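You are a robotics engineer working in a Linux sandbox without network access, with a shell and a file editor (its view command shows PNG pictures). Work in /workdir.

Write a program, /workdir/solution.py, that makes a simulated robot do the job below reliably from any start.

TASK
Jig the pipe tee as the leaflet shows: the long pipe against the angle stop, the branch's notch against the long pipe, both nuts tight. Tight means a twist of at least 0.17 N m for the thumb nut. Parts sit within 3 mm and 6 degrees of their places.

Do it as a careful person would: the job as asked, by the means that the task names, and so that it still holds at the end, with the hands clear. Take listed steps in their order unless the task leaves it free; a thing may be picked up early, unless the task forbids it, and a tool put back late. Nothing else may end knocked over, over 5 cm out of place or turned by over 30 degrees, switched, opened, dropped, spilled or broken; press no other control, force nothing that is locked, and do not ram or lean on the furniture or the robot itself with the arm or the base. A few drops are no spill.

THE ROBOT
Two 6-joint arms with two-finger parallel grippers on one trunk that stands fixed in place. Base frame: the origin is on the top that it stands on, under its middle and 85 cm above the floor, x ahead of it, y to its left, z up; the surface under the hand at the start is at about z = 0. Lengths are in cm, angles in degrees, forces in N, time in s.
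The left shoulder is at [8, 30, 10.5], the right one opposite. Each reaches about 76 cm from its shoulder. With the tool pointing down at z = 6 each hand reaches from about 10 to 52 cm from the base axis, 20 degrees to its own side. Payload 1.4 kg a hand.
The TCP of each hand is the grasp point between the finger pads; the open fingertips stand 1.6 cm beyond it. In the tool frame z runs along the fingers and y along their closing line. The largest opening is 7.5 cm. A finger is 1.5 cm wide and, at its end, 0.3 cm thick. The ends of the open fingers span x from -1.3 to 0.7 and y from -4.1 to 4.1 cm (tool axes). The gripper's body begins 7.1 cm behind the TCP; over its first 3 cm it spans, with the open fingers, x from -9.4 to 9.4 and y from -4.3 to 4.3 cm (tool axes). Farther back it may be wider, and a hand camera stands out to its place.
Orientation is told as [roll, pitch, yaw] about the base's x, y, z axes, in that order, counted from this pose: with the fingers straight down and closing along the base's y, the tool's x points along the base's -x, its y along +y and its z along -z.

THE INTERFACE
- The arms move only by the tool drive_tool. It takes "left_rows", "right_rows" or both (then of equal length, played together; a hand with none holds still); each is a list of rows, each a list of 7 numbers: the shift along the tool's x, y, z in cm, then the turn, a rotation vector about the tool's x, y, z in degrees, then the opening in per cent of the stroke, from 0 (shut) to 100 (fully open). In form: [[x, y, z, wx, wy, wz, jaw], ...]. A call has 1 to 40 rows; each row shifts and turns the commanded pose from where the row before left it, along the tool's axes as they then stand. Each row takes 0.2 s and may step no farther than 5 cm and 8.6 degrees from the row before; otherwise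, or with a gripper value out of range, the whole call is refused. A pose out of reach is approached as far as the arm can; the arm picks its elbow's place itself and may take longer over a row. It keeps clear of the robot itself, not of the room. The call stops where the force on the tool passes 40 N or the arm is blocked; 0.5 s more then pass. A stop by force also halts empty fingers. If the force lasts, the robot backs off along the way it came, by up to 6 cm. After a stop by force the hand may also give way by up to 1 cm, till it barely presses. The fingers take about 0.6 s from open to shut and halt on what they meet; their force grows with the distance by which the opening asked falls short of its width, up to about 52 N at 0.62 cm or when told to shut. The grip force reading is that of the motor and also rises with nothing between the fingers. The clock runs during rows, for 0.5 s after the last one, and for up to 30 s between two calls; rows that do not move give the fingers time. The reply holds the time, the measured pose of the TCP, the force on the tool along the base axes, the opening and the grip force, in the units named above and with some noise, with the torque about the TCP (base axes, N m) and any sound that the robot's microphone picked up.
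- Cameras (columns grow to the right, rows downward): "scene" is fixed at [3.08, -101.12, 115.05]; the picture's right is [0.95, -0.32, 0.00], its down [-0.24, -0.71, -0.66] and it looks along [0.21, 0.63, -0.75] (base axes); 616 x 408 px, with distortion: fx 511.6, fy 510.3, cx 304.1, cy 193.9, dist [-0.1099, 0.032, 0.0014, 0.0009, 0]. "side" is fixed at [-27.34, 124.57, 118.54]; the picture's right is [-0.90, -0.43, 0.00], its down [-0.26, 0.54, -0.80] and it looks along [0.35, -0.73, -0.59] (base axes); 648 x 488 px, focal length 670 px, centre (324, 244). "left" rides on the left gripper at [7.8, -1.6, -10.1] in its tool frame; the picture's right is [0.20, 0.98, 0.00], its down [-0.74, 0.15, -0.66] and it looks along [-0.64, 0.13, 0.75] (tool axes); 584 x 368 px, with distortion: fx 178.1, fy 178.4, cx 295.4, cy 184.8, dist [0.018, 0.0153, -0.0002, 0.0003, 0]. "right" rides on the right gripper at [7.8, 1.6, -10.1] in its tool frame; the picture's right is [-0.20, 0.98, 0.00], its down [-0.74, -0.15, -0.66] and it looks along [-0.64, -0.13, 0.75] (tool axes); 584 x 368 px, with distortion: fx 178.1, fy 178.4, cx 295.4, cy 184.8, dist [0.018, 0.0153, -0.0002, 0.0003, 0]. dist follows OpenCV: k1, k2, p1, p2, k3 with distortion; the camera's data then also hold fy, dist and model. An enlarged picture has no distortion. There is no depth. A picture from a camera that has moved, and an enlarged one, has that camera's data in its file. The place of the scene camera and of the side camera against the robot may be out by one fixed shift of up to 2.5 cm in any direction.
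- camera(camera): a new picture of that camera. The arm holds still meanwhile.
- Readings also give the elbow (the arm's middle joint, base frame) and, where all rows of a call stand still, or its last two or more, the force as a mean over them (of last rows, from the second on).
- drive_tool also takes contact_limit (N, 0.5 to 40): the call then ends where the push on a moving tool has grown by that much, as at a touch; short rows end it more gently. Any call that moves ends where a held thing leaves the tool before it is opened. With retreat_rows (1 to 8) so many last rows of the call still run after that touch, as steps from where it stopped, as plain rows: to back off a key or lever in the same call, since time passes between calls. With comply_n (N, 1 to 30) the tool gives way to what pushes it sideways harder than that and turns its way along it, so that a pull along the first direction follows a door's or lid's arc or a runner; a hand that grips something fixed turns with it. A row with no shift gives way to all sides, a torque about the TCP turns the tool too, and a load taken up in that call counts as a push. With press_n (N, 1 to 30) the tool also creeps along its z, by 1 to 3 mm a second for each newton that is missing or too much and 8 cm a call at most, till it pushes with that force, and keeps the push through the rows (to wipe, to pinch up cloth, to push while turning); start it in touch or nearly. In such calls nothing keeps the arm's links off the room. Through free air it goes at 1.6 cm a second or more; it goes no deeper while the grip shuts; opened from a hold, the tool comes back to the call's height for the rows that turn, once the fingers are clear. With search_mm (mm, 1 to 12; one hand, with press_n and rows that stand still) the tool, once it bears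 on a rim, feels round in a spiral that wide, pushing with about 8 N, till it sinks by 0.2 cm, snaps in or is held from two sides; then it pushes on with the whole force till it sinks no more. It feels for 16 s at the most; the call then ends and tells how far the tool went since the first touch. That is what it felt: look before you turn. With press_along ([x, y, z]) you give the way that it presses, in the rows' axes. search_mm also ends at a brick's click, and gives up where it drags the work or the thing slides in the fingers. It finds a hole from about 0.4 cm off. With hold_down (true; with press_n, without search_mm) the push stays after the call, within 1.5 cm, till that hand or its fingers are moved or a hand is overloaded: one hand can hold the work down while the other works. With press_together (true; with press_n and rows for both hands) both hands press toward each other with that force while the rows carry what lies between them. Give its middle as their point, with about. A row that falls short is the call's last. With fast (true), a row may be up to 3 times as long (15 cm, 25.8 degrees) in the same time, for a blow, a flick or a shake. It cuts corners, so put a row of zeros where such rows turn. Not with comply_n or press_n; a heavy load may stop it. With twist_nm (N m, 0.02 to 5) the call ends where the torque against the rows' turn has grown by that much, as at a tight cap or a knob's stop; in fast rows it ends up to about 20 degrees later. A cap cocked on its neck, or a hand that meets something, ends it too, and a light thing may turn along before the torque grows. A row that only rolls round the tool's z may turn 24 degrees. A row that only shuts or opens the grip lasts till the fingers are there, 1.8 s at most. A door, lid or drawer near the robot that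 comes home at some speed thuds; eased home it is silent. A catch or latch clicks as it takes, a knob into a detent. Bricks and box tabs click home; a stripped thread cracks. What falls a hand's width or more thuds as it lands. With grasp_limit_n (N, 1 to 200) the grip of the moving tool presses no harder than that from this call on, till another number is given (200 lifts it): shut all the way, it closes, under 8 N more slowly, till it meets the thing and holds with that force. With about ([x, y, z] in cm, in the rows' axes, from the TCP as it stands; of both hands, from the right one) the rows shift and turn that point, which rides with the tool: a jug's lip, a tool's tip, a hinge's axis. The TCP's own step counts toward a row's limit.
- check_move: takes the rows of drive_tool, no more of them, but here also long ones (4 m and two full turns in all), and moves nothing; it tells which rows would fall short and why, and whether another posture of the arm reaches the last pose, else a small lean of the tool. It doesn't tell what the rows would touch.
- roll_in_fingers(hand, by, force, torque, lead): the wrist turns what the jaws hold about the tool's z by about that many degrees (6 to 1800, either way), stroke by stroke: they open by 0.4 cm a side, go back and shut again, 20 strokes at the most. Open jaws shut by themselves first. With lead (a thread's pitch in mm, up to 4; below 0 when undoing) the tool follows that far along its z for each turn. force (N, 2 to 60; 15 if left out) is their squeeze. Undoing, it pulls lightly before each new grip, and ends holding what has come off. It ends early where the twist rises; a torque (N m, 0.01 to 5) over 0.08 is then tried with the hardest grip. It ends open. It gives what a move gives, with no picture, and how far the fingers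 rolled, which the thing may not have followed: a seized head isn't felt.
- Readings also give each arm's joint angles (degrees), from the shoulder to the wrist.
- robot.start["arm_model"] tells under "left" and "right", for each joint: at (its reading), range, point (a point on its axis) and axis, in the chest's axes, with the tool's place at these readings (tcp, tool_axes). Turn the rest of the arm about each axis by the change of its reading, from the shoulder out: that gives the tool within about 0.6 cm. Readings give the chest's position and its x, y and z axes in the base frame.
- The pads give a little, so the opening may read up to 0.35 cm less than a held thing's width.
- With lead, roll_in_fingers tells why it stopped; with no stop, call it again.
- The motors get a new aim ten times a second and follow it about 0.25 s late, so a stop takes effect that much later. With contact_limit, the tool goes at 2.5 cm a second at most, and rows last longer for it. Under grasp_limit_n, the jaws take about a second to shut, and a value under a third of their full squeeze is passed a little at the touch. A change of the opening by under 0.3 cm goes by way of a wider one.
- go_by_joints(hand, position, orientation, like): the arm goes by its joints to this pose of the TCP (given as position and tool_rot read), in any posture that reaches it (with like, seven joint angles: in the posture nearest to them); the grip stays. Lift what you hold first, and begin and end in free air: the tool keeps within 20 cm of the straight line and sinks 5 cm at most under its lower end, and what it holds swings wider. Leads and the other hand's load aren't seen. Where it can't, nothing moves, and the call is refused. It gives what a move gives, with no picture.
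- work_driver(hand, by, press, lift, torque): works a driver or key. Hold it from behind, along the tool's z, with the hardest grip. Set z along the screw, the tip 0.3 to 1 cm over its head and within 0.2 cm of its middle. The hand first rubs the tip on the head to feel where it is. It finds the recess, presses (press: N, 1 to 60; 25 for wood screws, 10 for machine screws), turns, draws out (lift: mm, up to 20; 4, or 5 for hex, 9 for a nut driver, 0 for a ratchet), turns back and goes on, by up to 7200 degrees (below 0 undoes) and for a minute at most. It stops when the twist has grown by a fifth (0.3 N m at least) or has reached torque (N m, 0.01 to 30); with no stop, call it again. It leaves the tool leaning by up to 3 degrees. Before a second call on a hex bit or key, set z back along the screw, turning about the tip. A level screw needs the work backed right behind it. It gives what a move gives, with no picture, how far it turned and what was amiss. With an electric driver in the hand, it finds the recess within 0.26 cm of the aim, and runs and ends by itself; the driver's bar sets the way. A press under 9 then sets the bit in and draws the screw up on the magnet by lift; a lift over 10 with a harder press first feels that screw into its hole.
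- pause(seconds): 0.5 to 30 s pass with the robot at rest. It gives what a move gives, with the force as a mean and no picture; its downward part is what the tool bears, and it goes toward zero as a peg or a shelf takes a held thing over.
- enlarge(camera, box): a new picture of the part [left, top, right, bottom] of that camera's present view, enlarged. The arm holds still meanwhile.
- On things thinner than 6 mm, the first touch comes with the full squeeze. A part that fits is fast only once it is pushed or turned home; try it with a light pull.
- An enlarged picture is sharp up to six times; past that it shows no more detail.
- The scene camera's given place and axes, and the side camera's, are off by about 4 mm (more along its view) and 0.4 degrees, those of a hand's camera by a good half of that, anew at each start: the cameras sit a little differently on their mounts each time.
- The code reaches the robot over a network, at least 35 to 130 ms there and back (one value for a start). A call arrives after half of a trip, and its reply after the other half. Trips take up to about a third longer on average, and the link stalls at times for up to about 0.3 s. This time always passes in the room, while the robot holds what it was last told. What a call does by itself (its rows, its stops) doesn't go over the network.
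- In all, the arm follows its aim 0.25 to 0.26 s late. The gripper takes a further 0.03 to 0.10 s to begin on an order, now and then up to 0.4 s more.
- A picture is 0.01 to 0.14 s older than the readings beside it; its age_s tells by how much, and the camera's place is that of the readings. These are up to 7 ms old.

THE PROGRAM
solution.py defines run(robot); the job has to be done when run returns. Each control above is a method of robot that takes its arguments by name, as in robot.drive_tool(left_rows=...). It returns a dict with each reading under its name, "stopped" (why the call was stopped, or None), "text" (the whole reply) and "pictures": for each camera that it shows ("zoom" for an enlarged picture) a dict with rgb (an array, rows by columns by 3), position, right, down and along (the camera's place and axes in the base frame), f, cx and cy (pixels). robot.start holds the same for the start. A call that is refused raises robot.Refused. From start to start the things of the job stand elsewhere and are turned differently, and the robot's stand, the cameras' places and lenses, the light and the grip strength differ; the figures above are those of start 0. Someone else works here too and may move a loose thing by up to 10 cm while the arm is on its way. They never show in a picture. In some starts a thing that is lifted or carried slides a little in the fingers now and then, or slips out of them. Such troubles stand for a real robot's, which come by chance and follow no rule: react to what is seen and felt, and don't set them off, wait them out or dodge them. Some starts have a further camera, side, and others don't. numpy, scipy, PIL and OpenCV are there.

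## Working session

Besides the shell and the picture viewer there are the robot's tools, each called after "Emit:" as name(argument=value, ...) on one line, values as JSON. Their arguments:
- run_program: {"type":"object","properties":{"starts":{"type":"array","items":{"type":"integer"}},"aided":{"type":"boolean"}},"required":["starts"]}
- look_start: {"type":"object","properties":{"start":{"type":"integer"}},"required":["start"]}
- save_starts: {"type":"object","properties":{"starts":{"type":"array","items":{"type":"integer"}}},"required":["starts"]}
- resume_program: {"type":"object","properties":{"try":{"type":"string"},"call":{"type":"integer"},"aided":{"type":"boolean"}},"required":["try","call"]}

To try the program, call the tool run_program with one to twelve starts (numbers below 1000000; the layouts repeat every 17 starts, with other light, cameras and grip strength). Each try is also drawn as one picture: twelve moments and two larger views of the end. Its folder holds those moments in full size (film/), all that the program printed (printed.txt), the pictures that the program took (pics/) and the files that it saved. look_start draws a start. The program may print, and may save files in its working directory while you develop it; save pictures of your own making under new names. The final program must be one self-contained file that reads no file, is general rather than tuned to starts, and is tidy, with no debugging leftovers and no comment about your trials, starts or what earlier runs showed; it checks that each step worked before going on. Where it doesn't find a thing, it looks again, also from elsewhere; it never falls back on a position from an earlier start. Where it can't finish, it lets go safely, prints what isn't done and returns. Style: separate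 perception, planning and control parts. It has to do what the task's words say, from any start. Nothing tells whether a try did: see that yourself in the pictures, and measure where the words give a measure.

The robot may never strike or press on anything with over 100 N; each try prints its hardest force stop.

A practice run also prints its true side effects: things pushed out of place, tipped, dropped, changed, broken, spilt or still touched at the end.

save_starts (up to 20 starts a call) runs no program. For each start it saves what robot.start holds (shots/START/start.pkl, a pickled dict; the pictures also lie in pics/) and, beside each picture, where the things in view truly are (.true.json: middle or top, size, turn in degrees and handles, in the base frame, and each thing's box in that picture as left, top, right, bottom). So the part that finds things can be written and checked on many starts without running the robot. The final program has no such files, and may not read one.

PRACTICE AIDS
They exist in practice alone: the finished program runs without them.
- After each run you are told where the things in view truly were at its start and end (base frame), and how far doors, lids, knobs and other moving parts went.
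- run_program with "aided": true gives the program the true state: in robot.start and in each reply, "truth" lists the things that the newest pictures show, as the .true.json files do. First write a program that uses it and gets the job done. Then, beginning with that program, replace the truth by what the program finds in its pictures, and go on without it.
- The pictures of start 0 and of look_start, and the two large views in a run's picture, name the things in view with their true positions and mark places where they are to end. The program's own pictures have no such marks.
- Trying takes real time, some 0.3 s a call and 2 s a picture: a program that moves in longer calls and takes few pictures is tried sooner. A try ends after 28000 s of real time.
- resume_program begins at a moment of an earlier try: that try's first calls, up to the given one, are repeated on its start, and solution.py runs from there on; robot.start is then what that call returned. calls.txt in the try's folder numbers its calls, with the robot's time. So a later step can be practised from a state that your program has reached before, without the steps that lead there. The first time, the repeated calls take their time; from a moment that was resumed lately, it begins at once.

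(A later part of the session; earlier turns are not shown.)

```bash
cd /workdir; wc -l src/*.py; cat solution.py; cat dev/hooks.py; cat cfg.json; cat dev/x.py
```

```text
   213 src/a_geometry.py
   159 src/b_shapes.py
   356 src/c_parts.py
   233 src/d_vision.py
    64 src/e_calibration.py
   288 src/f_search.py
   173 src/g_planning.py
   148 src/h_routes.py
   226 src/i_control.py
   313 src/j_skills.py
   229 src/k_job.py
  2402 total
import sys; sys.path[:0]=['/workdir/dev']
from hooks import *
import json,resource
def run(robot):
    S=load();L=install(S,robot);log=L['log'];cfg=json.load(open('/workdir/dev/cfg.json'))
    try:
        if robot.start['time_s']>0.5:
            job,L['start']=load_state(S,robot);L['job']=job
        else:
            job=L['job']=S.Job(robot);L['start']=dict(robot.start)
            job.persist('fixture',lambda _:job.find_fixture());job.persist('stock',lambda _:job.take_stock());save_state(S,job,L,'stock')
        save=lambda t:save_state(S,job,L,t)
        def tasks(a=0,b=99):
            for i,(name,f) in enumerate(job.tasks()):
                if a<=i<b and not(i<9 and job.seated(S.STEPS[i])): L['troubles']=0;job.persist(name,f);save(name)
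        exec(open(cfg['script']).read(),dict(S.__dict__,S=S,job=job,L=L,log=log,robot=robot,save=save,tasks=tasks,start=int(os.getcwd().split('start')[-1])))
    except Exception: log(traceback.format_exc()[-900:]);print(traceback.format_exc()[-150:])
    pickle.dump(dict(notes=L['notes'],calls=L['calls'],plate=job.scene.plate),open('out.pkl','wb'));print('real %.0f cpu %.0f MB %.0f'%(time.time()-L['t0'],time.process_time(),resource.getrusage(0).ru_maxrss/1e3))
"""development wrapper: logs calls, saves views"""
import json,os,sys,time,pickle,traceback,importlib.util,glob
import numpy as np, cv2
cv2.setNumThreads(1)
np.set_printoptions(precision=2,suppress=True,linewidth=170)
def load():
    import types
    src=''.join(open(f).read() for f in sorted(glob.glob('/workdir/src/[a-z]_*.py')))
    m=types.ModuleType('_all');m.__file__='_src.py';m.note=lambda *a:None;open('_src.py','w').write(src);sys.modules['_all']=m;exec(compile(src,'_src.py','exec'),m.__dict__);return m
def pack(v):
    return dict(rgb=cv2.imencode('.png',v.raw)[1],focal=v.focal,centre=v.centre,pose=v.pose,riders=[s.corners for s in v.riders],valid=np.packbits(v.valid>.5),size=v.size)
def install(S,robot):
    L=dict(notes=[],calls=[],f=open('log.txt','w'),t0=time.time(),n=0)
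    def log(*a): print(f"[{L['n']} {L.get('t',0):.0f}s {time.time()-L['t0']:.0f}r]",*a,file=L['f'],flush=True)
    L['log']=log
    L['y0']={0:-9,1:6,2:1,3:-9,4:-9,5:21,6:-4,7:11,8:-9,9:1,10:31,11:-9,12:-9,13:1,14:6,15:-9,16:41}[int(os.getcwd().split('start')[-1])%17] if 'start' in os.getcwd() else None
    call0=S.Link.call
    def call(self,control,**k):
        r=call0(self,control,**k);L['n']+=1;L['t']=self.readings['time_s']
        if 'time_s' in r: L['lastmove']=L['n']
        if r.get('stopped') and 'as much as was asked' not in r['stopped']: log('   stopped:',control,r['stopped'][:230])
        if r.get('truth'): L['truth']=r['truth']
        if control=='drive_tool' and not r.get('stopped') and ('out of reach' in r['text'] or 'sound' in r['text']): log('   text:',[l[:160] for l in r['text'].split('\n') if 'out of reach' in l or 'sound' in l])
        L['calls'].append((control,k,{a:b for a,b in r.items() if a!='pictures'}))
        return r
    S.Link.call=call
    init0=S.View.__init__
    def init(self,picture,*a,**k):
        init0(self,picture,*a,**k);self.call=L['n']
    S.View.__init__=init
    def note(what,*a):
        if what=='plate':
            arm,view,fit=a;plate=L['job'].scene.plate;t=arm.tool;d=S.difference(plate@S.inverse(fit.pose)@t,t)
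            log('plate',arm.hand,'sup %.2f n %d'%(fit.support,fit.count),d[:3],d[3:]/S.DEG)
            L['notes'].append(('plate',meta(view),fit.pose,fit.support))
        elif what=='part':
            label,kind,view,pose,fit=a;d=S.difference(fit.pose,pose)
            log(label,kind,'sup %.2f n %d'%(fit.support,fit.count),fit.pose[:3,3],'d',d[:3],d[3:]/S.DEG)
            truth_line(kind,fit.pose)
            L['notes'].append(('part',meta(view),fit.pose,fit.support,kind.name,label,pose))
        elif what=='study':
            kind,views,pose,fit,fits=a
            log('study',kind,'sup %.2f n %d'%(fit.support,fit.count),fit.pose[:3,3],'axis',fit.pose[:3,2],'x',fit.pose[:3,0],np.array(sorted([f.support for f in fits])[::-3][:6]))
            truth_line(kind,fit.pose);L['notes'].append(('study',meta(views[0]),[meta(v) for v in views],kind.name,pose,fit.pose,L['job'].scene.plate))
        elif what=='trouble':
            log(what,*a);L['troubles']=L.get('troubles',0)+1
            if L['troubles']>json.load(open('/workdir/dev/cfg.json')).get('troubles',3): raise RuntimeError('too many troubles')
        elif what=='fixed': L['notes'].append(('fixed',meta(a[1])))
        else: log(what,*a)
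    def truth_line(kind,pose):
        tr=[t for t in L.get('truth',[]) if t['name'].endswith(kind.name)];y0=L.get('y0')
        if tr and y0 is not None:
            m=S.apply(S.shift(32.5,y0,3)@S.inverse(L['job'].scene.plate)@pose,kind.middle);t=min(tr,key=lambda t:S.norm(m-t['centre']))
            L['f'].write('        err %s true %s yaw %s tilt %s\n'%(m-t['centre'],np.array(t['centre'])-[32.5,y0,3],t['yaw'],t['tilt']))
    def meta(v): return dict(call=v.call,pose=v.pose,riders=[s.corners for s in v.riders])
    L['meta']=meta
    S.note=note
    return L

def save_state(S,job,L,tag):
    class P(pickle.Pickler):
        def persistent_id(s,o):
            if isinstance(o,(S.Kind,S.Step)): return o.name
    d=dict(start={k:v for k,v in L['start'].items() if k!='truth'},scene=job.scene,arms=[{k:v for k,v in a.__dict__.items() if k not in('link','partner','view')} for a in job.arms],
           extra={k:v for k,v in job.__dict__.items() if k not in('link','arms','scene')})
    P(open(f"state_{job.link.readings['time_s']:.2f}.pkl",'wb')).dump(d);L['log']('STATE',tag,'resume at',L.get('lastmove'))
def load_state(S,robot,path=None):
    class U(pickle.Unpickler):
        def persistent_load(s,n): return [o for o in S.KINDS+S.STEPS if o.name==n][0]
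    f=path or sorted(glob.glob(f"/workdir/runs/*_start{os.getcwd().split('start')[-1]}/state_{robot.start['time_s']:.2f}.pkl"))[-1]
    d=U(open(f,'rb')).load()
    class R: start=d['start']
    job=S.Job(R);job.link.robot=robot;job.link.readings.update(robot.start);job.scene=d['scene'];job.__dict__.update(d['extra'])
    for a,x in zip(job.arms,d['arms']): a.__dict__.update(x)
    return job,d['start']
sc=job.scene;step=STEPS[10]
job.carry_out(step);save('nut2 on')
part=[p for p in sc.parts if p.step is step][0]
def truth(tag):
    s.arm.look(NUT.region(s.foot,2))
    log(tag,[(t['centre'][2],t['yaw'],t['tilt']) for t in L.get('truth',[]) if ('nut' in t['name'] or 'clamp' in t['name']) and t['centre'][2]>6])
s=Screwing(job.workers,sc,part);log(s.arm.hand,s.first,s.last);s.approach()
while s.height>0.07: s.stroke((s.height-0.06)/LEAD*360,15,0.15,7.5)
truth('near');save('nut2 near');pickle_at=s.at;log('at',s.at)
arm=s.arm
for k in range(2):
    s.swing(s.first,7.5);arm.shut(50);done=False
    while s.at<s.last-15:
        st=s.swing(s.at+15,4.0,0.0,twist_nm=0.3);r=arm.still(3)
        log('%.0f'%s.at,st,arm.reading('moment'),arm.reading('contact_force'),[l for l in r['text'].split('\n') if 'sound' in l or 'heard' in l])
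        if arm.reading('moment')[2]>0.12: truth('')
        if st or abs(arm.reading('moment')[2])>0.45: done=True;break
    truth('end');arm.open(4.0)
    if done: breakcat: cfg.json: No such file or directory
```

```bash
cd /workdir; cat src/k_job.py
```

```text
# ============================================================================
# The job
# ============================================================================

class Job:
    def __init__(self, robot):
        self.link = Link(robot)
        self.arms = [Arm(self.link, hand) for hand in HANDS]
        self.arms[0].partner, self.arms[1].partner = self.arms[::-1]
        self.scene = Scene(shift(200, 0, PLATE_HEIGHT))

    @property
    def workers(self):
        """The arms that have been calibrated."""
        return [arm for arm in self.arms if len(arm.calibration.sightings) >= 4]

    def look_out(self, arm, heading):
        """A wide view from high up; the heading counts in degrees towards the arm's own side."""
        arm.visit(self.scene, tucked(arm, np.sign(arm.kinematics.base[1]) * heading * DEG))
        return arm.look()

    def find_fixture(self):
        """Look round until two views agree on the plate's place."""
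        seen = []
        for arm, heading in itertools.product(self.arms, (-15, -45, 15, 45)):
            plate = find_plate(self.look_out(arm, heading), arm.tool)
            if plate is not None:
                for other in seen:
                    other = min(other @ HALF_TURNS, key=lambda pose: gap(pose, plate)[1])
                    distance, angle = gap(plate, other)
                    if distance < 3.5 and angle < 10:
                        self.scene = Scene(nudge(plate, difference(other, plate) / 2))
                        return True
                seen.append(plate)
        raise Trouble("the fixture plate is not to be seen")

    def calibrate(self, arm):
        """Learn an arm's errors from its pictures of the plate; gives these."""
        targets = apply(self.scene.plate, lattice(np.linspace(-11, 11, 4), np.linspace(-16, 16, 6), [0]))
        views = []
        for seed in range(3):
            for view in arm.tour(self.scene, targets, 6 - len(views), seed, (15, 20)):
                views += filter(None, [arm.sight_plate(self.scene, view)])
        return views

    def survey(self, centre, count, reach=16.0, seed=0):
        """Views of the table around a point, by the arm that is nearest."""
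        arm = min(self.workers, key=lambda arm: norm(arm.calibration.base - centre))
        steps = np.linspace(-reach, reach, 7)
        return list(arm.tour(self.scene, centre * [1, 1, 0] + lattice(steps, steps, [2.5]), count, seed))

    def missing(self, kind):
        return sum(step.kind is kind for step in STEPS) - sum(part.kind is kind for part in self.scene.parts)

    def detect(self, views, low, high):
        """Add the missing parts that the views show within the bounds; gives the places of doubtful ones."""
        kinds = [kind for kind in KINDS if self.missing(kind)]
        hull = Hull(views, low, high, {kind.colour for kind in kinds}, self.scene.slabs())
        doubtful = []
        for kind in kinds:
            parts, places = find_parts(views, hull, kind, self.missing(kind), self.scene)
            self.scene.parts += parts
            doubtful += places if self.missing(kind) else []
        note("parts", [(part.kind.name[:4], part.middle.round(1)) for part in self.scene.parts])
        return doubtful

    def search(self, places):
        """Look closely around these places, and then all over the work area, until no part is missing."""
        corners = np.concatenate([slab.corners for slab in self.scene.slabs()])
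        low, high = corners.min(0), corners.max(0)
        patches = lattice([low[0] + 1, high[0] - 4], np.linspace(low[1], high[1], 5), [0])
        places = list(places) + sorted(patches, key=lambda patch: norm(patch - places[0]) if places else 0)
        for seed in range(14):
            if not places or not any(map(self.missing, KINDS)):
                break
            centre = places.pop(0)
            views = self.survey(centre, 4, 12.0, seed + 1)
            doubtful = self.detect(views, centre - 19, centre + 19) if views else []
            places[:0] = [place for place in doubtful[:1] if norm((place - centre)[:2]) > 8]

    def take_stock(self):
        """Calibrate the arms that can work at the plate, and find the boards and the parts."""
        scene, views = self.scene, []
        for arm in self.arms[::-1] if self.arms[0].parked else self.arms:
            if norm(arm.kinematics.base - scene.plate[:3, 3]) < 62:
                close = self.calibrate(arm)
                scene.plate = orient_plate(close, scene.plate) if not views else scene.plate
                views += close + [self.look_out(arm, heading) for heading in (-50, 0, 50)]
        if not self.workers:
            raise Trouble("the fixture plate is not seen clearly enough")
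        middle = scene.plate[:3, 3]
        scene.boards = find_boards(views, middle - (30, 60, 0), middle + (30, 60, 0))
        for board in sorted(scene.boards, key=lambda board: board[1, 3]):
            views += self.survey(board[:3, 3], 4)
        corners = np.concatenate([slab.corners for slab in scene.slabs()])
        low, high = corners.min(0) - 12, corners.max(0) + 12
        scene.boards = find_boards(views, low, high)
        self.search(self.detect(views, low, high))
        return True

    def seated(self, step):
        return next((part for part in self.scene.parts if part.step is step), None)

    def nearest_worker(self, part):
        return min(self.workers, key=lambda arm: norm(arm.calibration.base - part.middle))

    def advance(self, step, setbacks):
        """Make one carry towards a step; tells whether the step is done."""
        holder = next((arm for arm in self.arms if arm.held), None)
        parts = [holder.held] if holder else [part for part in self.scene.parts if part.kind is step.kind and not part.step]
        if not parts:
            self.search([])
            raise Trouble(f"no {step.kind.name} is to be found")
        if step.kind.is_pipe and not holder:
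            Handling(self.nearest_worker(parts[0]), self.scene, parts[0]).study()
        cost, stances, part = np.inf, [], None
        for candidate in sorted(parts, key=lambda part: norm(part.middle - self.scene.plate[:3, 3])):
            plan = (*plan_carry(self.workers, self.scene, candidate, step, setbacks), candidate)
            cost, stances, part = plan if plan[0] < cost else (cost, stances, part)
            if cost < 8.0 and not setbacks:
                break
        if not stances:
            if not holder:
                raise Lost(parts[setbacks % len(parts)])
            self.let_go(holder)
            raise Trouble(f"the hands cannot get the {step.kind.name} to its place")
        handling = Handling(stances[0].arm, self.scene, part)
        if not holder:
            handling.take(stances[0])
        handling.put(stances[1], step)
        return part.step is step

    def fit_nut(self, step, setbacks):
        """Put a nut on its stud and run it down; tells whether that is done."""
        if not self.seated(step) and not self.advance(step, setbacks):
            return False
        with Screwing(self.workers, self.scene, self.seated(step)) as screwing:
            screwing.run_down()
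        return True

    def tighten(self, step, most):
        with Screwing(self.workers, self.scene, self.seated(step)) as screwing:
            screwing.tighten(most)
        return True

    def recheck_branch(self, step, setbacks):
        """Nothing holds the branch down, so see that it has stayed in place, and seat it anew if not."""
        part = self.seated(step)
        if not part:
            return self.advance(step, setbacks)
        Handling(self.nearest_worker(part), self.scene, part).study()
        if not step.fits(self.scene.plate, part.pose):
            part.step = None
        return part.step is step

    def let_go(self, arm):
        """Lower what a hand holds until it bears on something, and open the fingers."""
        handling = Handling(arm, self.scene, arm.held)
        lowest = apply(arm.tool @ arm.hold, arm.held.kind.shape.corners)[:, 2].min()
        arm.feel(moved(arm.tool, -(lowest + 0.3) * Z), 7)
        handling.release(arm.reading("opening") + 1.5)

    def back_off(self):
        """Draw the working hand back from whatever it touches."""
        for arm in self.arms:
            if not arm.parked:
                if arm.held and arm.reading("opening") < 0.3:
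                    arm.held = None
                if not arm.held and arm.jaw == 0:
                    arm.open(arm.reading("opening") + 1.2)
                arm.line(arm.forward(raised(arm, arm.tool, 3.5)), 0.6)

    def persist(self, name, attempt):
        """Make attempts, each given the number of setbacks so far, until one tells that the work is done."""
        setbacks = 0
        for _ in range(18):
            note("step", name)
            try:
                if attempt(setbacks):
                    note("done", name)
                    return
            except Trouble as trouble:
                print(f"{name}: {trouble}; trying again")
                note("trouble", trouble)
                setbacks += 1
                if setbacks > 10:
                    break
                self.back_off()
                if isinstance(trouble, Lost):
                    self.scene.parts.remove(trouble.part)
                    self.search([trouble.part.middle])
        raise Trouble(f"{name} could not be done")

    def tasks(self):
        """The work in the leaflet's order: for each piece its name and an attempt at it."""
        first_nut, second_nut = STEPS[-2:]
        branch = next(step for step in STEPS if step.kind is BRANCH)
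        tasks = [(f"setting {step.name}", functools.partial(self.fit_nut if step.kind is NUT else self.advance, step))
                 for step in STEPS]
        return tasks + [("tightening the second nut", lambda _: self.tighten(second_nut, 240)),
                        ("tightening the first nut", lambda _: self.tighten(first_nut, 90)),
                        ("checking the branch", functools.partial(self.recheck_branch, branch))]

    def withdraw(self):
        """Leave the hands empty and clear of the work."""
        for arm in self.arms:
            if arm.held:
                self.let_go(arm)
            arm.park(self.scene)


def run(robot):
    job = Job(robot)
    to_do = [("finding the fixture", lambda _: job.find_fixture()), ("finding the parts", lambda _: job.take_stock())]
    to_do += job.tasks()
    try:
        while to_do:
            job.persist(*to_do[0])
            to_do.pop(0)
    except Trouble as trouble:
        print(f"Giving up: {trouble}. Not done: {', '.join(name for name, _ in to_do)}.")
    else:
        print("The tee is jigged and both nuts are tight.")
    try:
        job.withdraw()
    except Trouble as trouble:
        print(f"The arms stay where they are: {trouble}.")
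```

```bash
cd /workdir; cat src/j_skills.py; cat dev/cfg.json
```

```text
class Handling:
    """Takes a part up and puts it down with one arm, by sight and by touch."""

    CONVINCING = 0.4

    def __init__(self, arm, scene, part):
        self.arm, self.scene, self.part, self.kind = arm, scene, part, part.kind

    def locate(self, on_plate=False, prior=LYING):
        """Look at the part where it lies; gives the view."""
        arm, part = self.arm, self.part
        view = arm.look(self.kind.region(part.pose, 5.0 if on_plate else 2.0))
        view = on_plate and arm.sight_plate(self.scene, view) or view
        merit, pose = follow_loose(view, self.scene, part, prior)
        if merit < self.CONVINCING:
            raise Lost(part)
        part.pose = pose
        return view

    def study(self):
        """Look at the ends of a pipe, which the views from close by do not show."""
        arm, part = self.arm, self.part
        views = []
        for side in (-1, 1):
            outward = side * part.pose[:3, 2]
            end = part.middle + (self.kind.shape.corners[:, 2].max() - 1.0) * outward
            for view in arm.tour(self.scene, end + lattice(*[(-2.2, 2.2)] * 3), 1, 0, (10, 19), outward + Z):
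                if self.scene.slabs()[0].distance(part.middle) < 4:
                    arm.sight_plate(self.scene, arm.look(apply(self.scene.plate, PLATE.points)))
                views.append(view.placed(arm.camera))
        merit, pose = study_pipe(views, self.scene, part)
        if merit < self.CONVINCING - 0.1:
            raise Lost(part)
        part.pose = pose

    def check_grip(self, width):
        self.part.pose = self.arm.tool @ self.arm.hold
        if self.arm.reading("opening") < width - 0.6:
            self.arm.held = None
            raise Lost(self.part)

    def regard(self, with_plate):
        """Look how the part sits in the fingers, and where the plate is from there."""
        arm = self.arm
        region = self.kind.region(arm.tool @ arm.hold, 1.0)
        if with_plate:
            region = np.r_[region, ring(7, PLATE_HEIGHT, *arm.tool[:2, 3], count=8)]
        view = arm.look(region)
        view = with_plate and arm.sight_plate(self.scene, view) or view
        merit, pose = follow_held(view, self.scene, self.part, arm.tool, arm.hold)
        if merit > self.CONVINCING - 0.1:
            arm.hold = inverse(arm.tool) @ pose
        self.part.pose = arm.tool @ arm.hold

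    def standoff(self, grasp):
        """The shift that takes the fingertips from a grasp to just clear of the part."""
        tool = self.part.pose @ grasp
        way = approach_line(tool)
        reach = (apply(self.part.pose, self.kind.shape.corners) - apply(tool, GRIPPER.END * Z)) @ way
        return min(reach.max() + 0.8, 4.5) * way

    def take(self, stance):
        arm, part = self.arm, self.part
        part.pose, part.step = self.kind.nearest(part.pose, stance.pose), None
        standoff = self.standoff(stance.grasp)
        arm.visit(self.scene, raised(arm, moved(part.pose @ stance.grasp, standoff), 2.5))
        arm.open(stance.opening)
        views = []
        for _ in range(2):
            views.append(self.locate())
            if len(views) > 1 and not self.kind.is_pipe:
                part.pose = triangulate(views, self.scene, part)
            distance, angle = gap(part.pose @ stance.grasp, stance.pose @ stance.grasp)
            if distance > 1.5 or angle > 12:
                raise Trouble(f"the {self.kind.name} lies otherwise than planned")
            arm.alight(moved(part.pose @ stance.grasp, standoff), unit(standoff), 0.1)
        if arm.feel(part.pose @ stance.grasp, 7) > 0.3:
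            raise Trouble(f"the fingers met something on their way around the {self.kind.name}")
        if not self.kind.is_pipe:
            part.pose = triangulate(views + [arm.look(self.kind.region(part.pose, 1.0))], self.scene, part)
        note("at grasp", difference(part.pose @ stance.grasp, arm.tool) / [1, 1, 1, DEG, DEG, DEG])
        if not arm.shut(stance.width):
            raise Trouble(f"the fingers did not close on the {self.kind.name} as they should")
        slid = apply(inverse(arm.tool) @ part.pose, stance.grasp[:3, 3])
        arm.held, arm.hold = part, shift(slid[0], 0, slid[2]) @ inverse(stance.grasp)
        arm.line(moved(arm.tool, stance.rise * Z), 0.5)
        self.check_grip(stance.width)
        self.regard(False)

    def hover(self, goal, height, width):
        """Bring the held part exactly over a pose."""
        arm, above = self.arm, moved(goal, height * Z)
        arm.visit(self.scene, raised(arm, above @ inverse(arm.hold), 1.8))
        for turn in range(4):
            self.check_grip(width)
            self.regard(True)
            miss = difference(above, self.part.pose)
            note("hover", miss / [1, 1, 1, DEG, DEG, DEG])
            if turn and norm(miss[:2]) < 0.1 and norm(miss[3:]) < 1.0 * DEG:
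                return
            if arm.solve(above @ inverse(arm.hold))[1] < 1:
                raise Trouble(f"the {self.kind.name} has slid too far in the fingers")
            arm.alight(above @ inverse(arm.hold))

    def lower(self, goal, beyond=0.35):
        """Lower the held part to a pose and a little beyond; gives its height over the pose when it bears."""
        arm = self.arm
        arm.feel(moved(arm.tool, ((goal - arm.tool @ arm.hold)[2, 3] - beyond) * Z), 7)
        return (arm.tool @ arm.hold - goal)[2, 3]

    def lower_at(self, goal, height):
        """Lift the held part off what it bears on, bring it over a pose, and lower it again."""
        arm = self.arm
        arm.line(moved(arm.tool, 0.4 * Z), 0.3)
        arm.alight(moved(goal, (height + 0.3) * Z) @ inverse(arm.hold), Z, 0.05)
        return self.lower(goal)

    def gauge(self, excess):
        """The held part bears on something while it seems to be higher by an excess. The camera tells least along its
        line of sight, so that is where it has been misjudged."""
        arm = self.arm
        sight = unit(self.part.middle - arm.camera[:3, 3])
        if abs(excess) < 0.35:
            error = np.r_[sight[:2] * np.clip(excess / sight[2], -0.45, 0.45), excess]
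            arm.hold = inverse(arm.tool) @ moved(arm.tool @ arm.hold, -error)
            note("gauge", error)

    def insert(self, goal, entry):
        """Lower the held part into its holes. If it lands on their rims, try around that place."""
        arm = self.arm
        along = unit((self.part.middle - arm.camera[:3, 3]) * [1, 1, 0])
        across = np.cross(Z, along)
        if self.kind is NUT:  # it sinks so little that the height of the stud's tip has to be felt first
            height = self.lower_at(moved(goal, 0.6 * across), entry + 0.2)
        else:
            height = self.lower(goal)
        tries = [(0, 0), (1, 0), (-1, 0), (0, 1), (0, -1), (2, 0), (-2, 0), (1, 1), (-1, -1), (1, -1), (-1, 1)]
        if height > 0.3 or self.kind is NUT:
            self.gauge(height - entry)
            for ahead, aside in tries:
                note("lowered", height)
                height = self.lower_at(moved(goal, 0.16 * (ahead * along + aside * across)), min(height, entry + 0.2))
                if height < 0.3:
                    break
            else:
                raise Trouble(f"the {self.kind.name} does not go home")
        note("lowered", height)

    def slide(self, goal, way):
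        """Slide the held pipe along its vee blocks until it touches."""
        arm = self.arm
        arm.line(moved(arm.tool, 0.25 * Z), 0.15)
        for turn in range(5):
            left = (goal - arm.tool @ arm.hold)[:3, 3] @ way
            stopped = arm.line(moved(arm.tool, (max(left, 0) + 0.5) * way), 0.3, contact_limit=3 + 5 * self.kind.mass)
            now = (goal - arm.tool @ arm.hold)[:3, 3] @ way
            note("slide", "%.2f %.2f" % (left, now), bool(stopped), arm.reading("contact_force"), (arm.tool @ arm.hold - goal)[2, 3])
            if now > left - 0.1 or now < -self.kind.mass * 2:
                break
        self.lower(goal, 0.2)

    def release(self, opening):
        arm, part = self.arm, self.part
        part.pose = arm.tool @ arm.hold
        standoff = self.standoff(inverse(arm.hold))
        arm.open(opening)
        arm.still(2)
        arm.held = None
        arm.line(moved(arm.tool, standoff), 0.6)

    def put(self, stance, step):
        """Put the held part down on its way, or seat it for a step."""
        arm, part = self.arm, self.part
        if stance.use == "take":
            self.hover(stance.pose, 0.6, stance.width)
            if self.lower(stance.pose) > 0.4:
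                raise Trouble(f"the {self.kind.name} met something on its way down")
        else:
            slide = self.scene.plate[:3, :3] @ step.slide
            self.hover(moved(stance.pose, -slide), step.entry + 0.5, stance.width)
            self.insert(moved(stance.pose, -slide), step.entry)
            if slide.any():
                self.slide(stance.pose, unit(slide))
        self.release(stance.opening)
        if self.kind.is_pipe:
            self.study()
        elif stance.use == "seat":
            part.pose = stance.pose
            self.locate(True, SEATED)
        else:
            self.locate(True)
        note("put", difference(stance.pose, self.kind.nearest(part.pose, stance.pose)) / [1, 1, 1, DEG, DEG, DEG])
        if stance.use == "seat":
            if not step.fits(self.scene.plate, part.pose):
                raise Trouble(f"{step.name} does not sit right")
            part.pose, part.step = stance.pose, step


class Screwing:
    """Turns a nut that sits on its stud, stroke by stroke, with the hand upright over it."""

    GRASP = moved(frame(TOOL_DOWN), 2.1 * Z)  # in the nut's frame
    WIDTH, OPENING = 2.48, 3.9
    STEP = 8.0   # degrees a row
    TWIST = 0.3  # N m: well over the 0.17 that counts as tight, since the joints' friction blurs the reading

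    def __init__(self, arms, scene, nut):
        self.scene, self.nut = scene, nut
        self.foot = moved(scene.plate @ nut.step.seat, (CLAMP_HEIGHT - THREAD_HEIGHT) * Z)  # where it meets the clamp
        self.arm = max(arms, key=lambda arm: min(np.ptp(self.sweep(arm)), 170) + 40 * (not arm.parked))
        self.first, self.last = self.sweep(self.arm)

    @property
    def height(self):
        """Of the nut above the clamp."""
        return (self.nut.pose - self.foot)[2, 3]

    def tool(self, angle, lift=0.0):
        """The hand's pose at the nut, turned clockwise by so many degrees."""
        return moved(self.foot, (max(self.height, 0) + lift) * Z) @ spin(Z, -np.asarray(angle)) @ self.GRASP

    def angle(self, near):
        turn = -angle_about(Z, self.tool(near)[:3, 0], self.arm.tool[:3, 0]) / DEG
        return near + turn

    def sweep(self, arm):
        """The widest range of angles through which an arm can turn over the nut."""
        angles = np.arange(0, 720, 3.0)
        free = arm.solve(self.tool(angles))[1] > 4
        labels, count = ndimage.label(free)
        if not count:
            return 0.0, 0.0
        widest = angles[labels == 1 + np.argmax(np.bincount(labels)[1:])]
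        return widest[0], widest[-1]

    def measure(self):
        """Look how far down the nut has come."""
        arm = self.arm
        view = arm.look(np.r_[NUT.region(self.nut.pose, 1.0), ring(8, PLATE_HEIGHT, *self.foot[:2, 3], count=8)])
        view = arm.sight_plate(self.scene, view) or view
        merit, pose = follow_loose(view, self.scene, self.nut, prior_information((0.03, 0.03, 0.3, 0.3, 0.3, 0.3)))
        if merit < Handling.CONVINCING - 0.1 or norm((pose - self.foot)[:2, 3]) > 1.0:
            raise Lost(self.nut)
        note("nut height", self.height, (pose - self.foot)[2, 3])
        return (pose - self.foot)[2, 3]

    def __enter__(self):
        """Bring the open fingers around the nut."""
        arm, angles = self.arm, np.linspace(self.first, self.last, 20)
        middle = angles[np.argmax(arm.solve(self.tool(angles, 1.5))[1])]
        if self.last - self.first < 45:
            raise Trouble("no hand can turn the nut")
        arm.visit(self.scene, raised(arm, self.tool(middle, 1.6), 1.5))
        arm.open(self.OPENING)
        self.measure()
        arm.alight(self.tool(middle, 1.4), Z, 0.1)
        if arm.feel(self.tool(middle), 7) > 0.3:
            raise Trouble("the fingers met something on their way around the nut")
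        self.at = middle
        return self

    def __exit__(self, failure, *_):
        if not failure:
            self.arm.line(self.arm.forward(raised(self.arm, self.arm.tool, 2.5)), 0.6)

    def swing(self, goal, step, sink=0.0, **options):
        """Turn the hand to an angle, by so many degrees a row; tells whether that was stopped."""
        angles = np.linspace(self.at, goal, int(np.ceil(abs(goal - self.at) / step)) + 2)[1:]
        stopped = self.arm.drive(moved(self.tool(angles), -np.outer(np.linspace(0, sink, len(angles)), Z)), **options)
        self.at = self.angle((self.at + goal) / 2)
        return bool(stopped)

    def stroke(self, most, grip, twist, step):
        """Take the nut afresh and turn it by up to so many degrees; gives how far, and whether it resisted."""
        arm, start = self.arm, max(self.last - most, self.first)
        if self.at > start + 5:
            self.swing(start, self.STEP)
        if not arm.shut(self.WIDTH, grip):
            raise Trouble("the fingers did not close on the nut as they should")
        start, goal = self.at, min(self.at + most, self.last)
        resisted = self.swing(goal, step, 0.05 + LEAD * (goal - start) / 360, twist_nm=twist)
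        note("stroke", "%.0f" % (self.at - start), resisted, "h %.2f" % self.height, arm.reading("moment"), arm.reading("contact_force"), (arm.tool - self.tool(self.at))[:3, 3])
        self.nut.pose = moved(self.nut.pose, -LEAD * (self.at - start) / 360 * Z)
        arm.open(self.OPENING)
        return self.at - start, resisted

    def run_down(self):
        """Spin the nut down until it is about to meet the clamp, which one nut alone would tip."""
        for _ in range(3):
            for _ in range(60):
                if self.height < 0.005:
                    break
                turned, resisted = self.stroke(self.height / LEAD * 360, 15, 0.15, self.STEP)
                if resisted and turned < 20:
                    break
            seen = self.measure()
            self.nut.pose = moved(self.foot, (seen > 0.25) * (seen - 0.08) * Z)
            if seen <= 0.25:
                return
        raise Trouble("a nut does not run down its stud")

    def tighten(self, most):
        """Turn the nut, by at most so many degrees a stroke, until it twice withstands the twist without giving."""
        firm = 0
        for _ in range(24):
            turned, resisted = self.stroke(most, 50, self.TWIST, 3.5 if not firm else 2.0)
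            firm = firm + 1 if resisted and (not firm or turned < 25) else int(resisted)
            if firm >= 2:
                return
            most = 60 if resisted else most
        raise Trouble("a nut does not get tight")
{"script":"/workdir/dev/x.py","troubles":4}
```

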